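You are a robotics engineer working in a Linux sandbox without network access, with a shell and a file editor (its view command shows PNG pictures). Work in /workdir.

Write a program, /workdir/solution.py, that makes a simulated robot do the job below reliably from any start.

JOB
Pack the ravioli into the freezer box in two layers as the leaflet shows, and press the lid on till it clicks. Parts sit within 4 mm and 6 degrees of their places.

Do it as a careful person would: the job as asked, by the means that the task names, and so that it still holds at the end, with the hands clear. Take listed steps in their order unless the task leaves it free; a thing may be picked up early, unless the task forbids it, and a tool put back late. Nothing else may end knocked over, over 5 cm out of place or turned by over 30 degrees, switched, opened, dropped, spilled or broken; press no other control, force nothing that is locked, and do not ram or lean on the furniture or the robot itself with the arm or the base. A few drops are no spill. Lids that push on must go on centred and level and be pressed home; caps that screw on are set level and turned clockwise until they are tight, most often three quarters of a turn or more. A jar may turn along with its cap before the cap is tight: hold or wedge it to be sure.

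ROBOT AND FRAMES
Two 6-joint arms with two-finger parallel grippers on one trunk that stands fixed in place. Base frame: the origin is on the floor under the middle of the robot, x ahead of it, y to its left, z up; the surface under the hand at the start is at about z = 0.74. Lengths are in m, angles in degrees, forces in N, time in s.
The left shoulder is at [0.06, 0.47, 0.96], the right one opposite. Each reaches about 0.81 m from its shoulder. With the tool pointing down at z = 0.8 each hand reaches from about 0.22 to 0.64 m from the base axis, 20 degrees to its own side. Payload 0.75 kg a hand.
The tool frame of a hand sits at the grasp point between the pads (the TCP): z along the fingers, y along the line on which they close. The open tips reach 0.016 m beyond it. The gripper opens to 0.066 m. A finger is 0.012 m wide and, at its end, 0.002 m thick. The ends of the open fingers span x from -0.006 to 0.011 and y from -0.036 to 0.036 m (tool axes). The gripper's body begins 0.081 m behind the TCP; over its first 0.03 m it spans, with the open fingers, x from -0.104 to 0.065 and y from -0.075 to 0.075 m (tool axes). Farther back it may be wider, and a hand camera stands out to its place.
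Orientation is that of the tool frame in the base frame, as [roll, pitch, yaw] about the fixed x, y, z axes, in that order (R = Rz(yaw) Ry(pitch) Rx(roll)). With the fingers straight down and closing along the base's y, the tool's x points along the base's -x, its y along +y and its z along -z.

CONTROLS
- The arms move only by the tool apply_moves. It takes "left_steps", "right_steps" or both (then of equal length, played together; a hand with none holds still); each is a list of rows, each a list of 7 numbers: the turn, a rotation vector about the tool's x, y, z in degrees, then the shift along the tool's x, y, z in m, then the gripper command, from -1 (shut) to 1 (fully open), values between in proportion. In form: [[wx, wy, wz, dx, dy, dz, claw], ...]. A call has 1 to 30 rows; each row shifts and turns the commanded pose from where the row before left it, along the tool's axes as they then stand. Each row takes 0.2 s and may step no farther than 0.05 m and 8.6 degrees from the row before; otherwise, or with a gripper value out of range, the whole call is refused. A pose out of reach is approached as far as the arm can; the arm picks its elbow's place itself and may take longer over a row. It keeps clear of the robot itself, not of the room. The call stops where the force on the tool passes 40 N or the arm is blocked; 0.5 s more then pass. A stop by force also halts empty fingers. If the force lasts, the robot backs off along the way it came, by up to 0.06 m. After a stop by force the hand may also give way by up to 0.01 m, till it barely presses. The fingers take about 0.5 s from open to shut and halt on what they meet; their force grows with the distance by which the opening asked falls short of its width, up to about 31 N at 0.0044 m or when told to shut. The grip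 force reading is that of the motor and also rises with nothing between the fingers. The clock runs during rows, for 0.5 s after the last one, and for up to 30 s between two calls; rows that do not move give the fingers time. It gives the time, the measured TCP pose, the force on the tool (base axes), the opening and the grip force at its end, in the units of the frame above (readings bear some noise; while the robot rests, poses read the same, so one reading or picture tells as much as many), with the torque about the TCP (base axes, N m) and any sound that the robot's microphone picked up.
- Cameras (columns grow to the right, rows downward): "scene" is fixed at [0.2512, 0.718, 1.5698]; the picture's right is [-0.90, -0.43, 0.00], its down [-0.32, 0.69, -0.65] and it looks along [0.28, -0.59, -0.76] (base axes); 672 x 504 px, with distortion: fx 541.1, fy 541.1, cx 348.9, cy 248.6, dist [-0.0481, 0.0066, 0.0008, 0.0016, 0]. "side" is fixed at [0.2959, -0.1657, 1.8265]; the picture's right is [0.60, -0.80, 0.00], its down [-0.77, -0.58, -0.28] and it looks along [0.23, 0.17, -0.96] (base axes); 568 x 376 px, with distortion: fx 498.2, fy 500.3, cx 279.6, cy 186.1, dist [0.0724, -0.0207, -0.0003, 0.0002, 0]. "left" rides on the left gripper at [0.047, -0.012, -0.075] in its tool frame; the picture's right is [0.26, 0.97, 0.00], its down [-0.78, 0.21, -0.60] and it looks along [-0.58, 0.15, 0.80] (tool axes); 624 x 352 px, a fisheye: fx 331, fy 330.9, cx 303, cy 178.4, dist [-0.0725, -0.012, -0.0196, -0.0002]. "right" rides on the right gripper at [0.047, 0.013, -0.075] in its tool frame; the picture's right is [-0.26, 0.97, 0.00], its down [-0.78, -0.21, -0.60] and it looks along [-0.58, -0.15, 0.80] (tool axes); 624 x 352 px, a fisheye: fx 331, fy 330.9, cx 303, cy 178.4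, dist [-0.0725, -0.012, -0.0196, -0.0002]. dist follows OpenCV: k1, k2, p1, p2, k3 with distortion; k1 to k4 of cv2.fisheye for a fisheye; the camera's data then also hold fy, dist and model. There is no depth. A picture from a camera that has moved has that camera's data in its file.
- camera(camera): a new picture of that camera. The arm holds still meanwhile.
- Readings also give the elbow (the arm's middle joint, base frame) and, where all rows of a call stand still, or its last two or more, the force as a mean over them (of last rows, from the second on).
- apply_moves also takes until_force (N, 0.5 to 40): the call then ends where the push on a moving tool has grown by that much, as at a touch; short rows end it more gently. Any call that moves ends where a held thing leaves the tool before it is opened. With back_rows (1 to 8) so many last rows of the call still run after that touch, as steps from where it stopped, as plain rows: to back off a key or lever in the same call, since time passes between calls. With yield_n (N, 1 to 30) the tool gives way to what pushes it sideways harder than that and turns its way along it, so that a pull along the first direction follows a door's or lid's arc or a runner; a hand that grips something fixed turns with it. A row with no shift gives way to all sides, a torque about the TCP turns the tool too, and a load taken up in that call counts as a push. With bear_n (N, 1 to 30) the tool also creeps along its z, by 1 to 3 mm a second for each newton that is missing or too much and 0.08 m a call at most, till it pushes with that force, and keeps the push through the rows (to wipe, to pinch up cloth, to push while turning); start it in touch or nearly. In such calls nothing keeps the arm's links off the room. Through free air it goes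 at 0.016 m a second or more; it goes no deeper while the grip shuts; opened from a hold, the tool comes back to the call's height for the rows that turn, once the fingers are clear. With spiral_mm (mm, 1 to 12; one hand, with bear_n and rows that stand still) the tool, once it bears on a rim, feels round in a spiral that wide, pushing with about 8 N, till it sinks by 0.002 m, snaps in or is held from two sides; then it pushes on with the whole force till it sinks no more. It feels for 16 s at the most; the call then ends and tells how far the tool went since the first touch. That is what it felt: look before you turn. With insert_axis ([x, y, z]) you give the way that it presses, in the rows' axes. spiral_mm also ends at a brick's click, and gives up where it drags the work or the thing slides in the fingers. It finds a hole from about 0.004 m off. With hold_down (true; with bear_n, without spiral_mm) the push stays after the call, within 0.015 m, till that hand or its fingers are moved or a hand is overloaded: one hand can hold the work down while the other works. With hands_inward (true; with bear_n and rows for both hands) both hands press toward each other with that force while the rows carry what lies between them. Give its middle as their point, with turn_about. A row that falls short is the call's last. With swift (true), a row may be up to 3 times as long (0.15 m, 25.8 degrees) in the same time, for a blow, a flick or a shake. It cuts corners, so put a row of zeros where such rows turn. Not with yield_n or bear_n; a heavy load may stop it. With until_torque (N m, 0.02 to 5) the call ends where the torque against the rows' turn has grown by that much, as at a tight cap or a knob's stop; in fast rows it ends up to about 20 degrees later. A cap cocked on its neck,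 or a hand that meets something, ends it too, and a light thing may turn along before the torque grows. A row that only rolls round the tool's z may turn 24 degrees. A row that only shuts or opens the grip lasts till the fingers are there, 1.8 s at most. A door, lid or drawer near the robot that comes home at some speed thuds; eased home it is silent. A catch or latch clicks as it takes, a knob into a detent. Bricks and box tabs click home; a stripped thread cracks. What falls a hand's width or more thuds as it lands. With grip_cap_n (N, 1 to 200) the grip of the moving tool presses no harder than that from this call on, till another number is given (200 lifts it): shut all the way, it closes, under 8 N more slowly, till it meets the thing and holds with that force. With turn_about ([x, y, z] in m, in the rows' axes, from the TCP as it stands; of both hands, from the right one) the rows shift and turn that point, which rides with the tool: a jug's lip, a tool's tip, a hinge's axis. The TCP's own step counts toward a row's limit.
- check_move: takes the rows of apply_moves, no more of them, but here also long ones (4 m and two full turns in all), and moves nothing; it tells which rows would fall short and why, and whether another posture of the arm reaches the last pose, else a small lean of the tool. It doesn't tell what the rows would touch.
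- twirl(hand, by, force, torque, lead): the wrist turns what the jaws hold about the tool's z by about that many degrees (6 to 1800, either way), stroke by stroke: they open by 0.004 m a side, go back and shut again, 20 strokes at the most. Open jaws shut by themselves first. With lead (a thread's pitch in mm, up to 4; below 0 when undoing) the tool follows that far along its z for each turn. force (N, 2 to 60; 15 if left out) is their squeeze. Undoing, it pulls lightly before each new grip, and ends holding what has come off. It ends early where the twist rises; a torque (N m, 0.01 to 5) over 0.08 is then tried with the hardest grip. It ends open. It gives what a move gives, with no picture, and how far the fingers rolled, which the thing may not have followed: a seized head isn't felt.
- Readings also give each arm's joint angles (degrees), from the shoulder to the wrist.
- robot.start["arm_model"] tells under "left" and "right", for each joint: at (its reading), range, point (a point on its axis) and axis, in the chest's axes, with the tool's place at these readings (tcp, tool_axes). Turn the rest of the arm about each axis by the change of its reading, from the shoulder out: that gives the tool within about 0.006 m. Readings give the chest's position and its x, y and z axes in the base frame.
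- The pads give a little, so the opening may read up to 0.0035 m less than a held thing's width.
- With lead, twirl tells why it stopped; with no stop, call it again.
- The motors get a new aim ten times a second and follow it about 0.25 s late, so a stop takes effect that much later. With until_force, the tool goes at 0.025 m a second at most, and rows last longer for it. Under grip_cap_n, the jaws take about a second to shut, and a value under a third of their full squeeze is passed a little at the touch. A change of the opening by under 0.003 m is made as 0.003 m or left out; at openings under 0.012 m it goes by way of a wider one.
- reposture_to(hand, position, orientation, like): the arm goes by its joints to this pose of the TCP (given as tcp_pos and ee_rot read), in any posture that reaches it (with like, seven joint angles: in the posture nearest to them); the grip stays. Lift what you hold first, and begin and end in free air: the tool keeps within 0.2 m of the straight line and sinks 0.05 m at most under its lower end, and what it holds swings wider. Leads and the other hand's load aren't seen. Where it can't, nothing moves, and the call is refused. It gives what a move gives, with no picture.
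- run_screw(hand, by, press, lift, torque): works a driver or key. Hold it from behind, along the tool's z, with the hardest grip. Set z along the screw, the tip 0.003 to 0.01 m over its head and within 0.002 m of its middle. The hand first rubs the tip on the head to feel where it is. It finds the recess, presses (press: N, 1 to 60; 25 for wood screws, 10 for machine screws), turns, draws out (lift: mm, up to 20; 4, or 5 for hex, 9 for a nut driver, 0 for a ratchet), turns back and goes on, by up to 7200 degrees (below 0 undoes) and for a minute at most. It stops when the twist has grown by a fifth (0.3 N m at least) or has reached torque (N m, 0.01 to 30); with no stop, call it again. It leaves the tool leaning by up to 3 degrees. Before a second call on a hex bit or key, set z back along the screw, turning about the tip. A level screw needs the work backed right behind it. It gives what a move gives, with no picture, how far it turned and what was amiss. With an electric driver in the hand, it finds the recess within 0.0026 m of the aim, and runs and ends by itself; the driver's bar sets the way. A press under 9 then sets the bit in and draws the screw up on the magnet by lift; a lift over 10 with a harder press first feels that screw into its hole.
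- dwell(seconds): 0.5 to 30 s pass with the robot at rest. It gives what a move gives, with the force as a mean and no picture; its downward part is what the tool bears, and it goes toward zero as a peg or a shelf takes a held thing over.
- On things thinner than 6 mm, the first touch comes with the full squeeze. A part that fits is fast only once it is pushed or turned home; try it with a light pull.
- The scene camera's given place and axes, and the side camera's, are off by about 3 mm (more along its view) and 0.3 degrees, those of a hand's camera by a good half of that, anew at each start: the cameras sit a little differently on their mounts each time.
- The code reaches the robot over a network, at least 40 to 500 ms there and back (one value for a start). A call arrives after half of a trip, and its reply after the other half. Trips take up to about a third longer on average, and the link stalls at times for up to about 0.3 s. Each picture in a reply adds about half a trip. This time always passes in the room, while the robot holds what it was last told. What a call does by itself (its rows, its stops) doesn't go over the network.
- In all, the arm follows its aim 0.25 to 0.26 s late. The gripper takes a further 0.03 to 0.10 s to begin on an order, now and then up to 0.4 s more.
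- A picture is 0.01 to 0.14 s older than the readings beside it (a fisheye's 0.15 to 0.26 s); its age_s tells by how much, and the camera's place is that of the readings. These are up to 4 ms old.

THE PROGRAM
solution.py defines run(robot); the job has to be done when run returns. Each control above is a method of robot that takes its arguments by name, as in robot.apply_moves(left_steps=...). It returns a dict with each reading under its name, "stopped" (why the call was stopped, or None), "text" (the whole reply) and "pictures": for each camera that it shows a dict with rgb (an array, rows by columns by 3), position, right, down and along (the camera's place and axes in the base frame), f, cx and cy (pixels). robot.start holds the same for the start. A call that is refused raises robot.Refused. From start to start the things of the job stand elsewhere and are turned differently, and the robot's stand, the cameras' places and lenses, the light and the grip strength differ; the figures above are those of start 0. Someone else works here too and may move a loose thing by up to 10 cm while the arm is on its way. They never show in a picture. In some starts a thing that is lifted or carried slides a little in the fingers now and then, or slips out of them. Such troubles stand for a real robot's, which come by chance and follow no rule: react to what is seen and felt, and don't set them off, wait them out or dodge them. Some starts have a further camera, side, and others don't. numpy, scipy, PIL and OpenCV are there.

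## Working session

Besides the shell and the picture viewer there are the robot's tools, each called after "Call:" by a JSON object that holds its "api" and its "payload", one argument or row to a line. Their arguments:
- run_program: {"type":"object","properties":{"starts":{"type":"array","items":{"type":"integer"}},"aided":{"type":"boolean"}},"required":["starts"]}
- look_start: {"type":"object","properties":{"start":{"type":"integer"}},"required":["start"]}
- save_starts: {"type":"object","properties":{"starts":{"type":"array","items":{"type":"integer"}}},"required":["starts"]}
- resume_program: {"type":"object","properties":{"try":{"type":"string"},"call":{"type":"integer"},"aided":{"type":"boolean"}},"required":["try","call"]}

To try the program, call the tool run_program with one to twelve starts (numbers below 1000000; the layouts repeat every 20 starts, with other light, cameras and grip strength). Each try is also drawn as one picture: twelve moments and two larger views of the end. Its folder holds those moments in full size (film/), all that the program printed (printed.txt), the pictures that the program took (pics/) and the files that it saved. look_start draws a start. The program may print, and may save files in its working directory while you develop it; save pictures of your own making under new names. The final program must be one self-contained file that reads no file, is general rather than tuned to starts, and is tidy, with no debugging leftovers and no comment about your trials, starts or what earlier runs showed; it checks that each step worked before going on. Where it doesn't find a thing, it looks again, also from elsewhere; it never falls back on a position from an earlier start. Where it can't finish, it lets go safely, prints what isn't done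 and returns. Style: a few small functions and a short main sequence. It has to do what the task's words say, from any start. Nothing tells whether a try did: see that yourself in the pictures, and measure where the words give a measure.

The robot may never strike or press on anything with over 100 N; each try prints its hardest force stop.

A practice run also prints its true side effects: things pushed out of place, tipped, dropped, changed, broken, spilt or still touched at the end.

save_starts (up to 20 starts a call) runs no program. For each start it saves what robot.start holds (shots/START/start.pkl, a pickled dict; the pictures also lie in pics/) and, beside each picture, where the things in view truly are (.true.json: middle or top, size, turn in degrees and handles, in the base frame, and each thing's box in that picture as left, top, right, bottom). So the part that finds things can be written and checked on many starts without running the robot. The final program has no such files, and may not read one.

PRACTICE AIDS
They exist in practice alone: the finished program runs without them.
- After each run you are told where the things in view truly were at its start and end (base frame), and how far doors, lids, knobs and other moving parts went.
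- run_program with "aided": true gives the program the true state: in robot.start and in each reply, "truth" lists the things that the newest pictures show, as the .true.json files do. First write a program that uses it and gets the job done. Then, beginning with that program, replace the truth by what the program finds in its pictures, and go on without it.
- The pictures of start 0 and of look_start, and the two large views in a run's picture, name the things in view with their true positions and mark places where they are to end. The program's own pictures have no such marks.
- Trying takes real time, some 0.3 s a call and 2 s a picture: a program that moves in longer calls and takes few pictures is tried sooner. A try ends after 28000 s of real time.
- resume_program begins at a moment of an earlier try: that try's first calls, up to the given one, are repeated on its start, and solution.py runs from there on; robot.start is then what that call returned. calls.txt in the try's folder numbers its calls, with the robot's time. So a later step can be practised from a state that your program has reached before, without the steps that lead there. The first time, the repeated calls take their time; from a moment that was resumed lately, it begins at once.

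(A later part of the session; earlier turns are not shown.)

```bash
cd /workdir && wc -l src/*.py && cat src/a_geo.py src/b_vis.py
```

```text
   81 src/a_geo.py
  217 src/b_vis.py
  198 src/c_arm.py
  213 src/d_skill.py
  236 src/e_job.py
   82 src/f_main.py
 1027 total
import time
from collections import namedtuple
from contextlib import suppress
from itertools import chain, islice, product

import cv2
import numpy as np
from numpy.linalg import inv, norm
from scipy.linalg import block_diag
from scipy.spatial.transform import Rotation

UP = np.array([0.0, 0.0, 1.0])


# ---------------------------------------------------------------- geometry

def turn(vector):
    """Rotation matrix of a rotation vector (radians)."""
    return cv2.Rodrigues(np.asarray(vector, float))[0]


def rotvec(R):
    return Rotation.from_matrix(R).as_rotvec()


def frame(place=(0, 0, 0), yaw=0.0, R=None):
    T = np.eye(4)
    T[:3, :3] = turn(UP * np.radians(yaw)) if R is None else R
    T[:3, 3] = place
    return T


def apply(T, points):
    return np.asarray(points) @ T[:3, :3].T + T[:3, 3]


def wrap(angle, period=360):
    return (angle + period / 2) % period - period / 2


def bearing(vector):
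    return np.degrees(np.arctan2(vector[1], vector[0]))


def yaw_of(T):
    return bearing(T[:3, 0])


def raised(T, height):
    return frame(UP * height) @ T


def upright(T):
    return frame(T[:3, 3], yaw_of(T))


def nudged(T, change):
    """A pose after a small change: three numbers of shift, then three of turn about its own origin."""
    return frame(T[:3, 3] + change[:3], R=turn(change[3:]) @ T[:3, :3])


def lever(offset):
    """Carries a small change over to a point at this offset."""
    return np.block([[np.eye(3), np.cross(offset, np.eye(3))], [np.zeros((3, 3)), np.eye(3)]])


def doubt(shift, turning):
    """Covariance of a small change, from its spreads along the axes (mm) and about them (degrees)."""
    return np.diag(np.r_[np.ones(3) * shift / 1000, np.ones(3) * np.radians(turning)] ** 2)


def hand_at(tip, heading, lean=0.0):
    """Pose of the fingertips pointing down; the camera looks towards the heading, as do leaning fingers."""
    R = turn(UP * np.radians(heading)) @ turn([0, -np.radians(lean), 0]) @ np.diag([-1.0, 1.0, -1.0])
    return frame(tip, R=R)


def heading_of(T):
    return bearing(T[:3, 1]) - 90


# ---------------------------------------------------------------- shapes of the things (mm)

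TABLE_Z, BOARD_Z = 0.740, 0.752


def slab(length, width, levels, radius=0.0, at=(0, 0)):
    """Corners of a block with rounded upright edges; levels lists (height, inset)."""
    angle = np.radians(np.add.outer([0, 90, 180, 270], [0, 30, 60, 90]).ravel())
    signs = np.repeat([[1, 1], [-1, 1], [-1, -1], [1, -1]], 4, axis=0)
    rings = []
    for z, inset in levels:
        r = max(radius - inset, 0)
        ring = signs * (np.array([length, width]) / 2 - inset - r) + r * np.c_[np.cos(angle), np.sin(angle)]
        rings.append(np.c_[ring + at, np.full(16, z)])
    return np.unique(np.vstack(rings).round(6), axis=0) / 1000


def turned(*profile):
    """Points of a round body; the profile lists (radius, height)."""
    angle = np.linspace(0, 2 * np.pi, 32, endpoint=False)
    return np.vstack([np.c_[r * np.cos(angle), r * np.sin(angle), np.full(32, z)] for r, z in profile]) / 1000


class Shape:
    """A thing as convex parts of one colour, and how thick it is where the fingers hold it.

    Its frame is at the middle of its foot, with x along its length.
    """

    def __init__(self, name, colour, hold, *parts, mouth=None):
        self.name, self.colour, self.hold, self.parts, self.mouth = name, colour, hold / 1000, parts, mouth
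        self.size = np.ptp(np.vstack(parts), axis=0)
        self.round, self.broad = self.size[0] < 0.05, self.size[1] > 0.1


BOARD = Shape("board", "wood", 0, slab(320, 880, [(-12, 0), (0, 0)], 10))
BOX = Shape("box", "white", 2.5, slab(192, 132, [(0, 0), (54, 0)], 6), mouth=slab(187, 127, [(54, 0)], 3.5))
SHELF = Shape("shelf", "white", 4, slab(183, 123, [(0, 0), (12, 0)], 3), slab(60, 4, [(0, 0), (26, 0)]))
LID = Shape("lid", "blue", 14, slab(199, 139, [(0, 0), (7, 0), (9, 1), (10, 3)], 7), slab(70, 14, [(10, 0), (25, 0)], 2))
LONG = Shape("long divider", "blue", 3, slab(184, 3, [(0, 0), (22, 0)]))
SHORT = Shape("short divider", "blue", 3, slab(124, 3, [(0, 0), (22, 0)]))
RAVIOLI = {colour: Shape(colour + " raviolo", colour, 33, turned((22.3, 0), (22.3, 2)),
                         turned((16.7, 2), (16.7, 9), (15.6, 12), (13, 14.8), (8, 16.6), (1, 17)))
           for colour in ("orange", "pink", "green")}


def silhouette(points, eye):
    """Corners of a convex part's outline as seen from the eye, and the outward normals of its sides."""
    rays = (points - eye) / norm(points - eye, axis=1, keepdims=True)
    ahead = rays.mean(0) / norm(rays.mean(0))
    flat = rays @ np.linalg.svd(ahead[None])[2][1:].T / np.maximum(rays @ ahead, 0.02)[:, None]
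    corners = points[cv2.convexHull(flat.astype(np.float32), returnPoints=False)[:, 0]]
    normals = np.cross(corners - eye, np.roll(corners, -1, 0) - eye)
    normals /= norm(normals, axis=1, keepdims=True) + 1e-15
    return corners, normals * -np.sign((normals @ ahead).sum())


def outline(parts, pose, eye, spacing):
    """Evenly spaced points on a thing's outline, with their outward normals."""
    hulls, found = [silhouette(apply(pose, part), eye) for part in parts], []
    for corners, normals in hulls:
        sides = np.roll(corners, -1, 0) - corners
        run = np.r_[0, np.cumsum(norm(sides, axis=1) + 1e-12)]
        along = np.arange(spacing / 2, run[-1], spacing)
        k = np.searchsorted(run, along) - 1
        points = corners[k] + sides[k] * ((along - run[k]) / np.diff(run)[k])[:, None]
        free = np.ones(len(points), bool)
        for other, planes in hulls:
            free &= other is corners or ((points - eye) @ planes.T).max(1) > 0.0008
        found.append(np.c_[points, normals[k]][free])
    return np.hsplit(np.vstack(found), 2)


# ---------------------------------------------------------------- seeing

CUES = {  # weights of log red, green and blue, and the range that tells the colour from its surroundings
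    "wood": ((1, 0, -1), -0.03, 0.4), "white": ((-1.8, 0, 1.8), -0.6, 0.3), "light": ((0.2, 0.3, 0.3), -0.8, 1),
    "blue": ((-0.6, 0, 0.6), 0.03, 1), "cool": ((-0.8, 0, 0.8), -1, 1), "orange": ((0.8, 0, -0.8), 0.38, 1),
    "pink": ((0.6, -0.95, 0.35), 0.05, 1), "green": ((-0.7, 1.3, -0.6), 0.1, 1)}


def camera_pose(picture):
    return frame(picture["position"], R=turn(rotvec(np.array([picture[k] for k in ("right", "down", "along")]).T)))


class View:
    """A picture and the pose that it was taken from. The robot's own dark parts count as unseen."""

    def __init__(self, picture, pose=None):
        self.picture, self.pose = picture, camera_pose(picture) if pose is None else pose
        self.rgb = cv2.GaussianBlur(picture["rgb"].astype(np.float32), (0, 0), 0.8)
        self.log = np.log(self.rgb + 12)
        bright = self.rgb.max(2)
        white = np.median(self.log[self.rgb.min(2) >= np.percentile(self.rgb.min(2), 90)], axis=0)
        self.log -= white
        dark = (bright < 0.4 * np.percentile(bright, 90)) & (np.ptp(self.log, axis=2) < 0.4)
        dark = cv2.morphologyEx(dark.astype(np.uint8), cv2.MORPH_OPEN, np.ones((7, 7), np.uint8))
        self.unseen = cv2.dilate(dark, np.ones((7, 7), np.uint8)) > 0
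        self.cues = {}

    @property
    def eye(self):
        return self.pose[:3, 3]

    def project(self, points):
        x, y, z = np.moveaxis((points - self.eye) @ self.pose[:3, :3], -1, 0)
        pic, r = self.picture, np.hypot(x, y) + 1e-12
        angle, d = np.arctan2(r, z), pic["dist"]
        if pic["model"] == "fisheye":
            k = angle * np.polyval([*d[::-1], 1], np.minimum(angle, 1.15) ** 2) / r
        else:
            plain = np.tan(np.minimum(angle, 1.0))
            k = plain * np.polyval([d[1], d[0], 1], plain ** 2) / r
        return np.stack([x * k * pic["f"] + pic["cx"], y * k * pic["fy"] + pic["cy"]], -1)

    def cover(self, parts, pose):
        """The pixels that convex parts at this pose cover, with a margin."""
        cover = np.zeros(self.unseen.shape, np.uint8)
        for part in parts:
            cv2.fillPoly(cover, [self.project(outline([part], pose, self.eye, 0.002)[0]).round().astype(np.int32)], 1)
        return cv2.dilate(cover, np.ones((13, 13), np.uint8)) > 0

    def hide(self, shape, pose):
        self.unseen, self.cues = self.unseen | self.cover(shape.parts, pose), {}

    def sample(self, colour, pixels):
        """How much of a colour there is at these pixels; nan where they are unseen."""
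        if colour not in self.cues:
            weights, low, high = CUES[colour]
            cue = (np.exp(self.log) if colour == "cool" else self.log) @ weights
            cue = np.minimum(cue, 0.8 - cue) if colour == "white" else cue  # white is neither warm nor blue
            self.cues[colour] = np.where(self.unseen, np.nan, np.clip(cue, low, high)).astype(np.float32)
        return cv2.remap(self.cues[colour], pixels.astype(np.float32), None, cv2.INTER_LINEAR, borderValue=np.nan)


def candidates(view, shape, around, span, turns=range(-90, 90, 6), cell=0.004):
    """Level poses within the span (x, y) of a pose, best first, where the outline has colour contrast."""
    half, rim = np.ceil(np.array(span) / cell).astype(int), int(norm(shape.size) / 2 / cell) + 4
    grid = np.stack(np.meshgrid(*[np.arange(-n - rim, n + rim + 1, 0.5) * cell for n in half], [0], indexing="ij"), -1)
    layers, scores, turns = {}, [], [0] if shape.round else turns

    def window(height, offset):
        if height not in layers:
            layers[height] = cv2.pyrDown(view.sample(shape.colour, view.project(apply(around, grid[:, :, 0] + UP * height))))
        i, j = np.round(offset[:2] / cell).astype(int) + rim
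        return layers[height][i:i + 2 * half[0] + 1, j:j + 2 * half[1] + 1]

    for yaw in turns:
        points, normals = outline(shape.parts, frame(yaw=yaw), apply(inv(around), view.eye), norm(shape.size) / 24)
        steps = normals * 1.2 * cell / norm(normals[:, :2], axis=1, keepdims=True)
        contrast = np.array([window(z, p - step) - window(z, p + step)
                             for p, step, z in zip(points, steps, np.round(points[:, 2] / 0.006) * 0.006)])
        seen = np.isfinite(contrast).sum(0)
        scores.append(np.nansum(np.clip(contrast, -0.1, 0.15), 0) / (0.15 * (seen + 0.3 * len(points))))
    scores = np.array(scores)
    while scores.max() > 0.15:
        k, i, j = np.unravel_index(scores.argmax(), scores.shape)
        yield around @ frame([*(([i, j] - half) * cell), 0], turns[k])
        scores[max(k - 3, 0):k + 4, max(i - 6, 0):i + 7, max(j - 6, 0):j + 7] = 0


def edges(view, shape, pose, reach):
    """Outline points, their normals in the picture, and the edge strength at offsets along these normals."""
    points, normals = outline(shape.parts, pose, view.eye, min(0.004, norm(shape.size) / 40))
    outer = len(points)
    if shape.mouth is not None:
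        inner, outward = outline([shape.mouth], pose, view.eye, 0.004)
        points, normals = np.r_[points, inner], np.r_[normals, -outward]
    pixels = view.project(points)
    tangents = view.project(points + 1e-4 * np.cross(normals, points - view.eye)) - pixels
    across = tangents[:, ::-1] * (1, -1) / norm(tangents, axis=1, keepdims=True)
    across *= np.sign(((view.project(points + 1e-4 * normals) - pixels) * across).sum(1))[:, None]
    offsets = np.arange(-reach - 1, reach + 1.1, 0.5)
    lines = pixels[:, None] + offsets[:, None] * across[:, None]

    def fall(cue):
        values = view.sample(cue, lines)
        return values[:, :-4] - values[:, 4:]

    drop = fall(shape.colour)
    if shape.colour == "white":  # a white rim also shows by being lighter than what lies beside it
        lighter = np.maximum(2 * fall("light"), 0) * (apply(inv(pose), points)[:, 2:] > 0.011)
        drop = np.r_[(drop + lighter)[:outer], 1.5 * lighter[outer:]]
    if shape.colour == "blue":  # blur shifts a dark edge on the log scale, but not on the plain one
        drop = np.where(cv2.dilate(np.nan_to_num(drop), np.ones((1, 13))) > 0.04, fall("cool"), drop)
    strength = np.maximum(cv2.blur(np.nan_to_num(drop), (1, 3)) - 0.035, 0) ** 2
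    strength /= strength.max(1, keepdims=True) + 0.004
    return points, across, strength, np.isfinite(drop[:, 2 * reach])


Fit = namedtuple("Fit", "pose share change doubt")


def fit(view, shape, guess, prior):
    """Draw the outline onto the picture's edges, as far as the guess's covariance (prior) allows.

    Gives the pose, the share of the outline that agrees, the change from the guess and its covariance.
    """
    change, firmness = np.zeros(6), inv(prior)
    for width in (12, 8, 5, 3, 2, 1.5):
        pose, reach = nudged(guess, change), int(2 * width + 1)
        points, across, strength, seen = edges(view, shape, pose, reach)
        offsets = np.arange(-reach, reach + 0.1, 0.5)
        moved = [view.project(apply(nudged(pose, nudge) @ inv(pose), points)) for nudge in np.eye(6) * 1e-5]
        slopes = ((np.array(moved) - view.project(points)) * across).sum(2).T / 1e-5
        step = np.zeros(6)
        for _ in range(4):
            pull = strength * np.exp(-0.5 * ((offsets - (slopes @ step)[:, None]) / width) ** 2)
            gaps, best = pull @ offsets / (pull.sum(1) + 1e-9), pull.max(1)
            weights = best / (best + 0.15) * 25 / ((seen.sum() + 20) * (0.5 + width ** 2))
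            left = inv(slopes.T * weights @ slopes + firmness)
            step = left @ (slopes.T * weights @ gaps - firmness @ change)
        change = change + step
    agree = seen & (best > 0.3) & (abs(gaps - slopes @ step) < 1.2)
    return Fit(nudged(guess, change), agree.sum() / (0.75 * seen.sum() + 0.25 * len(seen)), change, left)
```

```bash
cd /workdir && cat src/c_arm.py src/d_skill.py
```

```text
# ---------------------------------------------------------------- arms

TIP = frame((0.0035, 0, 0.016))     # middle of the fingertips in the tool frame
WRIST = (-0.0035, 0, -0.216)        # the wrist, seen from the fingertips
REACH = 0.597                       # from shoulder to wrist
OPEN = 0.066
CLEAR_Z = 0.855                     # fingertips this high pass over everything on the board
JOINTS = [0, 1, 3, 4, 5, 6]         # those of the seven readings that move
PLAY = np.radians([0.18, 1.6, 1.0, 0.42, 0.55, 0.3])  # dead band of each joint, from its friction
ERRORS = block_diag(np.diag(np.radians([0.8, 0.6, 0.6, 1.8, 1.8, 2.2]) ** 2), doubt(1.2, 0.3))


class Trouble(Exception):
    """An attempt at a step has failed."""


class Arm:
    """One arm. Its poses are those of the fingertips.

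    The offsets of its six joints and of its tool are learnt from every view, by a Kalman filter whose
    covariance also covers the poses of the box and of the part at hand.
    """

    def __init__(self, robot, side, board):
        self.robot, self.side, self.board = robot, side, board
        model, chest = robot.start["arm_model"][side], np.array(robot.start["chest position"])
        self.zero = np.radians(model["at"])[JOINTS]
        self.points = np.array(model["point"])[JOINTS] + chest
        self.axes = [axis / norm(axis) for axis in np.array(model["axis"])[JOINTS]]
        self.tool = frame(model["tcp"] + chest, R=turn(rotvec(np.array(model["tool_axes"]).T)))
        self.shoulder = self.points[1]
        self.errors, self.covariance = np.zeros(12), block_diag(ERRORS, np.zeros((12, 12)))
        self.slack, self.claw, self.heard = np.zeros(6), 1.0, ""
        self.load = self.held = None  # the thing in the fingers, and its pose seen from them
        self.take(robot.start)
        self.mount, self.mount_errors = inv(self.forward(self.joints)[0]) @ camera_pose(robot.start["pictures"][side]), []

    def take(self, reply):
        self.reply, self.heard = reply, self.heard + (reply.get("heard") or "")
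        R = Rotation.from_euler("xyz", reply[self.side + "_ee_rot"], degrees=True).as_matrix()
        self.width = reply[self.side + "_width"]
        self.joints = self.solve(frame(reply[self.side + "_tcp_pos"], R=R), np.radians(reply[self.side + "_joint angles"])[JOINTS])

    @property
    def fingers(self):
        return nudged(np.eye(4), self.errors[6:]) @ TIP

    @property
    def pose(self):
        return self.forward(self.joints + self.errors[:6])[0] @ self.fingers

    @property
    def blinkered(self):
        """Whether a broad load leaves the camera only a view to the side."""
        return bool(self.load) and self.load.shape.broad

    def slopes(self, point):
        """How a point that rides with the hand changes with each of the arm's offsets."""
        T, jacobian = self.forward(self.joints + self.errors[:6])
        return lever(point - T[:3, 3]) @ np.c_[jacobian, block_diag(T[:3, :3], T[:3, :3])]

    def forward(self, joints):
        T, lines = np.eye(4), []
        for axis, point, angle in zip(self.axes, self.points, joints - self.zero):
            lines.append((T[:3, :3] @ axis, apply(T, point)))
            R = turn(axis * angle)
            T = T @ frame(point - R @ point, R=R)
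        T = T @ self.tool
        axes, points = np.moveaxis(np.array(lines), 1, 0)
        return T, np.c_[np.cross(axes, T[:3, 3] - points), axes].T

    def solve(self, goal, joints):
        for _ in range(5):
            T, jacobian = self.forward(joints)
            error = np.r_[goal[:3, 3] - T[:3, 3], rotvec(goal[:3, :3] @ T[:3, :3].T)]
            joints = joints + np.linalg.solve(jacobian, error)
        return joints

    def stretch(self, pose):
        """The way from shoulder to wrist for this pose."""
        return apply(pose, WRIST) - self.shoulder

    def twist(self, pose):
        """The roll of the wrist for this pose, in degrees."""
        return wrap(heading_of(pose) - bearing(self.stretch(pose)))

    def strain(self, *poses):
        """0 where the poses are easy for the arm, over 1 where one of them is beyond it."""
        return max(max((norm(self.stretch(pose)) - REACH + 0.05) / 0.045, (abs(self.twist(pose)) - 130) / 31, 0)
                   for pose in poses)

    def path(self, start, goal, speed):
        """An eased straight path, a pose a row, that turns the wrist the way round that it can go."""
        swing = self.twist(goal) - self.twist(start) + wrap(bearing(self.stretch(goal)) - bearing(self.stretch(start)))
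        tilt = rotvec(start[:3, :3].T @ turn(UP * np.radians(-swing)) @ goal[:3, :3])
        way = goal[:3, 3] - start[:3, 3]
        rows = max(norm(way) / (0.2 * speed), (abs(swing) + np.degrees(norm(tilt))) / min(5.0, 50 * speed))
        count = np.arange(1, rows + (1.6 if rows > 1 else 1.01))
        steps = np.minimum(np.minimum(count, count[::-1]), 2.5)
        for t in np.cumsum(steps) / steps.sum():
            pose = frame(start[:3, 3] + t * way, R=turn(UP * np.radians(t * swing)) @ start[:3, :3] @ turn(t * tilt))
            stretch = self.stretch(pose)
            yield frame(stretch * min(0, REACH / norm(stretch) - 1)) @ pose

    def send(self, rows, **options):
        for k in range(0, len(rows), 30):
            steps = [[float(v) for v in (*row, self.claw)] for row in rows[k:k + 30]]
            try:
                self.take(self.robot.apply_moves(**{self.side + "_steps": steps}, **options))
            except self.robot.Refused as refusal:
                raise Trouble(f"a move was refused: {refusal}") from refusal
            if self.load and self.width < 0.4 * self.load.shape.hold:
                raise Trouble(f"the {self.unload().shape.name} slipped out of the fingers")
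            if self.reply["stopped"] and not options:
                raise Trouble(f"the {self.side} arm met something")

    def unload(self):
        thing, self.load = self.load, None
        thing.put(self.pose @ self.held)
        return thing

    def move(self, *goals, speed=0.13, gain=1.0, **options):
        """Go through the poses. A joint that reverses is given its dead band on top."""
        rows, start, joints = [], self.pose, self.joints
        aim = self.forward(joints + self.slack * PLAY / 2)[0]
        for goal in goals:
            for pose in self.path(start, goal, speed):
                change = gain * (self.solve(pose @ inv(self.fingers), joints + self.errors[:6]) - self.errors[:6] - joints)
                joints, self.slack = joints + change, np.clip(self.slack + 22 * change / PLAY, -1, 1)
                step = inv(aim) @ (aim := self.forward(joints + self.slack * PLAY / 2)[0])
                rows.append(np.r_[np.degrees(rotvec(step[:3, :3])), step[:3, 3]])
            start = goal
        self.send(rows, **options)

    def travel(self, goal):
        """Go to a pose, over the top of everything unless it is close by."""
        ends = [self.pose, goal]
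        if norm((goal - self.pose)[:2, 3]) < 0.025 and abs(self.twist(goal) - self.twist(self.pose)) < 20:
            ends = []
        self.move(*[raised(T, CLEAR_Z - T[2, 3]) for T in ends if T[2, 3] < CLEAR_Z], goal)

    def miss(self, goal):
        """How far the hand is from a pose: height counts less, and a degree as much as 1.5 mm."""
        pose = self.pose
        return max(norm((goal - pose)[:3, 3] * (1, 1, 0.6)), 0.085 * norm(rotvec(pose[:3, :3].T @ goal[:3, :3])))

    def ease(self, goal, within=0.0012, tries=5):
        """Go slowly to a pose, and correct what the soft joints have left."""
        self.move(goal, speed=0.04)
        for _ in range(tries):
            if self.miss(goal) > within:
                self.move(goal, gain=0.7)

    def grip(self, opening, **options):
        self.claw = 2 * opening / OPEN - 1 if opening < OPEN - 0.005 else 1
        self.send(np.zeros((2, 6)), **options)

    def view(self):
        time.sleep(0.3)  # a picture is older than its readings, so the arm must have been at rest
        picture = self.robot.camera(camera=self.side)["pictures"][self.side]
        self.joints = self.solve(camera_pose(picture) @ inv(self.mount), self.joints)
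        self.covariance[:12, :12] += 0.0003 * ERRORS
        view = hand_view(picture, self.mount, self.width)
        if self.width > OPEN - 0.001:
            self.mount_errors += mount_error(view, self.width)
        error = np.median(self.mount_errors, axis=0) if self.mount_errors else np.zeros(3)
        view.pose = self.pose @ inv(TIP) @ frame(error) @ self.mount
        return view


def hand_view(picture, mount, width):
    """A view in the tool frame. Dark patches count as unseen only at the fingers and the lens's rim."""
    view = View(picture, mount)
    finger = np.array([*product((-3, 11), (-1, 3), [17]), *product((-48, 36), (-1, 85), [-64])]) / 1000 + (0, width / 2, 0)
    rows, columns = np.indices(view.unseen.shape)
    rim = np.hypot(columns - picture["cx"], rows - picture["cy"]) > 0.9 * picture["f"]
    view.unseen &= rim | view.cover([finger, finger * (1, -1, 1)], np.eye(4))
    return view


def mount_error(view, width):
    """Where the camera truly sits, from the open fingertips in a view given in the tool frame; [] if unclear."""
    bright, rows, gaps = view.rgb.max(2), [], []
    for side in (-1, 1):
        corner = np.array([0.0085, side * width / 2, 0.016])
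        pixel = view.project(corner)
        outward = view.project(corner + np.array([3, -side * 3, 10]) * 1e-4) - pixel
        patch = cv2.getRectSubPix(bright, (45, 45), tuple(pixel))
        dark, light = np.percentile(patch, [5, 50])
        spots = np.argwhere(patch < dark + 0.35 * (light - dark))[:, ::-1] - 22
        if light < 2 * dark or not len(spots):
            return []
        gaps.append(spots[np.argsort(spots @ outward)[-3:]].mean(0) + 0.7 * outward / norm(outward))
        rows.append((view.project(corner - np.eye(3) * 1e-4) - pixel).T / 1e-4)
    error, rest = np.linalg.lstsq(np.vstack(rows), np.hstack(gaps), rcond=None)[:2]
    return [error] if rest[0] < 6 and norm(error) < 0.007 else []


# ---------------------------------------------------------------- finding, taking and setting down

TOLERANCE = 0.0035  # the most that a part may be seen off its place


class Thing:
    """A thing of the job, with the pose where an arm has seen it last, and how far from there to search."""

    def __init__(self, arm, shape, pose, span=0.15):
        self.arm, self.shape, self.span = arm, shape, span
        self.slot = np.s_[12:18] if shape is BOX else np.s_[18:24]
        self.put(pose)

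    def floor(self, pose):
        return BOARD_Z if inset(self.arm, pose) > 0 else TABLE_Z

    def may_be_at(self, pose):
        return True

    def put(self, pose, arm=None):
        """Note that the thing is now about here, and which arm is to see to it."""
        self.arm, self.seen = arm or self.arm, False
        self.pose, self.arm.covariance = self.afresh(pose)

    def afresh(self, pose):
        """The resting pose and the filter's covariance if the thing has newly come about here."""
        flat = inset(self.arm, pose) > (0.03 if self.shape.round else 0)
        covariance = self.arm.covariance.copy()
        covariance[self.slot] = covariance[:, self.slot] = 0
        tilt = 0.15 if flat else 12 if self.shape.round else 2
        covariance[self.slot, self.slot] = doubt((12, 12, 0.6 if flat else 6), (tilt, tilt, 5))
        return frame((*pose[:2, 3], self.floor(pose)), yaw_of(pose)), covariance

    def shaken(self):
        """The filter's covariance if the thing has been bumped."""
        covariance = self.arm.covariance.copy()
        covariance[self.slot, self.slot] += doubt((4, 4, 0), (0, 0, 2))
        return covariance

    def spot(self, view, span, turns):
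        """Measure the thing where it was, or else within the span. Tells whether it is seen."""
        arm, tries, unsure = self.arm, [], 0 if self.seen else 0.12
        others = filter(self.may_be_at, candidates(view, self.shape, self.afresh(self.pose)[0], span, turns))
        for guess, covariance, handicap in chain([(self.pose, arm.covariance, unsure), (self.pose, self.shaken(), unsure + 0.06)],
                                                 ((*self.afresh(other), 0.15) for other in islice(others, 8))):
            slopes = np.c_[-arm.slopes(guess[:3, 3]), np.eye(24)[self.slot, 12:]]
            prior = slopes @ covariance @ slopes.T + (doubt(2.5, 0.8) if arm.blinkered else doubt(0.3, 0.2))
            found = fit(view, self.shape, guess, prior)
            likely = found.change[:3] @ inv(prior[:3, :3]) @ found.change[:3] < 16 and self.may_be_at(found.pose)
            if likely and found.share > 0.28 + 2.2 * handicap and norm((found.pose - self.pose)[:2, 3]) < 1.3 * span[0]:
                gain = covariance @ slopes.T @ inv(prior)
                tries.append((found.share - handicap, guess, gain @ found.change,
                              covariance - gain @ (prior - found.doubt) @ gain.T))
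                if tries[-1][0] > 0.72:
                    break
        if tries:
            _, guess, change, arm.covariance = max(tries, key=lambda entry: entry[0])
            self.pose, self.seen, arm.errors = nudged(guess, change[self.slot]), True, arm.errors + change[:12]
        return bool(tries)


class Part(Thing):
    """A thing that has its place in or on the box."""

    def __init__(self, shape, pose, box, place, span=0.13):
        self.box, self.place, self.tolerance = box, place, 0.0023 if shape.round else TOLERANCE
        super().__init__(box.arm, shape, pose, span)

    def inside(self, pose):
        return (abs(apply(inv(self.box.pose), pose[:3, 3])) < BOX.size / 2)[:2].all()

    def floor(self, pose):
        return self.box.pose[2, 3] + self.place[2, 3] if self.inside(pose) else super().floor(pose)

    def may_be_at(self, pose):
        """What lies elsewhere in the box is packed already."""
        return not self.inside(pose) or norm((pose - self.pose)[:2, 3]) < 0.028

    def is_home(self):
        off = inv(self.box.pose @ self.place) @ self.pose
        note("misfit", self.shape.name, show(off))
        askew = not self.shape.round and abs(wrap(yaw_of(off), 180)) > 4
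        return norm(off[:2, 3]) < self.tolerance and abs(off[2, 3]) < 0.003 and norm(off[:2, 2]) < 0.06 and not askew


def gap(shape, pose, other):
    """How far the corners of a thing lie apart between two poses."""
    corners = np.zeros((1, 3)) if shape.round else shape.parts[0]
    return norm(apply(pose, corners) - apply(other, corners), axis=1).max()


def find_board(robot):
    for name in ("scene", "side", "left", "right"):
        if name in robot.start["pictures"]:
            view, tilt = View(robot.start["pictures"][name]), 3 if name in ("left", "right") else 0.3
            guesses = candidates(view, BOARD, frame((0.47, 0, BOARD_Z)), (0.2, 0.3), range(-21, 22, 3), 0.008)
            fits = [fit(view, BOARD, guess, doubt((20, 20, 4), (tilt, tilt, 3))) for guess in islice(guesses, 4)]
            if fits and (best := max(fits, key=lambda found: found.share)).share > 0.5:
                return frame((*best.pose[:2, 3], BOARD_Z), yaw_of(best.pose))
    raise Trouble("the board was not found")


def inset(arm, pose):
    """How far a place lies inside the edge of the board."""
    return (BOARD.size / 2 - abs(apply(inv(arm.board), pose[:3, 3])))[:2].min()


def look(arm):
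    """A view from the hand. What the hand holds is measured in it, and then left out."""
    view = arm.view()
    if arm.load:
        camera, view.pose, reach = view.pose, inv(arm.pose) @ view.pose, lever(arm.held[:3, 3])
        firm, slid = (fit(view, arm.load.shape, arm.held, reach @ spread @ reach.T)
                      for spread in (doubt((0.8, 0.3, 0.6), (0.2, 0.5, 0.2)), doubt((4, 0.5, 4), (0.5, 8, 0.5))))
        arm.held, view.pose = (slid if slid.share > max(firm.share + 0.08, 0.35) else firm).pose, camera
        view.hide(arm.load.shape, arm.pose @ arm.held)
    return view


def look_at(arm, *things):
    """Measure anew things that should still be where they were."""
    view = look(arm)
    for thing in things:
        if not thing.spot(view, 0.55 * thing.shape.size[:2] + 0.01, range(-12, 13, 4)):
            raise Trouble(f"the {thing.shape.name} is not where it was")


def survey(arm, place, swing=0, distance=0.17):
    """Go where the hand's camera overlooks a place: ahead of it, or beside a broad thing that it holds."""
    aside, line = (-25, (-0.13, 0.26, 0.16)) if arm.blinkered else (0, distance * np.array((-0.42, 0, 0.9)))
    sight = hand_at((0, 0, 0), bearing(place[:3, 3] - arm.shoulder) + aside + swing)
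    arm.travel(frame(place[:3, 3] - sight[:3, :3] @ line) @ sight)


def find(arm, thing, again=True):
    """Search around where a thing was seen last, from several sides if need be."""
    if again:
        thing.put(thing.pose, arm)
    for swing, farther in ((0, 0), (45, 0.03), (-45, 0.03), (20, 0.1), (-20, 0.1)):
        survey(arm, thing.pose, swing, 0.11 + 0.4 * thing.span + farther)
        if thing.spot(look(arm), (thing.span + farther,) * 2, range(-90, 90, 6)):
            thing.span = min(thing.span, 0.15)
            return
    thing.span = 0.3
    raise Trouble(f"the {thing.shape.name} was not found")


def approach(arm, thing, stance):
    """Bring the hand to a stance, given in the thing's frame, till it sees the thing where it expects it."""
    for _ in range(4):
        before = thing.pose
        if arm.strain(upright(before) @ stance) > 1.2:
            raise Trouble(f"the {thing.shape.name} is out of reach")
        arm.travel(upright(before) @ stance)
        look_at(arm, thing)
        if gap(thing.shape, before, thing.pose) < 0.012:
            return
    raise Trouble(f"the {thing.shape.name} could not be located")


def easiest(arm, options):
    """Of (cost, poses, choice) options, the choice that is cheap and whose poses the arm reaches well."""
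    def total(option):
        strain = arm.strain(*option[1])
        return option[0] + strain ** 2 + 100 * max(strain - 1, 0)
    return min(options, key=total)[2]


def rib_grasps(height, offsets=(0,), leans=range(-15, 31, 5)):
    """Costs and poses of the hand on an upright rib along the x of a thing."""
    return [(abs(lean) / 20, frame(yaw=end) @ hand_at((offset, 0, height), 0, lean))
            for offset, end, lean in product(offsets, (0, 180), leans)]


def pick(arm, thing, grasp):
    """Close in on a thing, looking twice on the way, and grip it: a raviolo gently, and inside its flange."""
    approach(arm, thing, raised(grasp, 0.055))
    if thing.shape.round:
        arm.grip(0.04)
    approach(arm, thing, raised(grasp, 0.018))
    arm.ease(upright(thing.pose) @ grasp, 0.0015, 3)
    arm.grip(0, grip_cap_n=3 if thing.shape.round else 31)
    if not 0.5 * thing.shape.hold < arm.width < thing.shape.hold + 0.002:
        raise Trouble(f"the {thing.shape.name} was not gripped")
    off = inv(arm.pose) @ thing.pose @ grasp  # the pads square the thing up, all but this much in their plane
    arm.load, arm.held = thing, frame(off[:3, 3] * (1, 0, 1), R=turn(rotvec(off[:3, :3]) * (0, 1, 0))) @ inv(grasp)


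def lift(arm):
    arm.move(raised(arm.pose, 0.03), speed=0.04)
    look(arm)


def let_go(arm, room=0.02, rise=0.06):
    """Open by this much, draw the fingers up, and open them fully."""
    if arm.load:
        arm.unload()
    arm.grip(arm.width + room)
    arm.move(raised(arm.pose, rise), speed=0.06)
    arm.grip(OPEN)


def set_down(arm, pose, height=None):
    """Carry the held thing to a free place, high up or at this height."""
    goal = pose @ inv(arm.held)
    if height is None:
        arm.travel(raised(goal, 0.02))
    else:
        arm.move(raised(arm.pose, height), raised(goal, height), speed=0.07)
    arm.move(goal, speed=0.04)
    let_go(arm)
```

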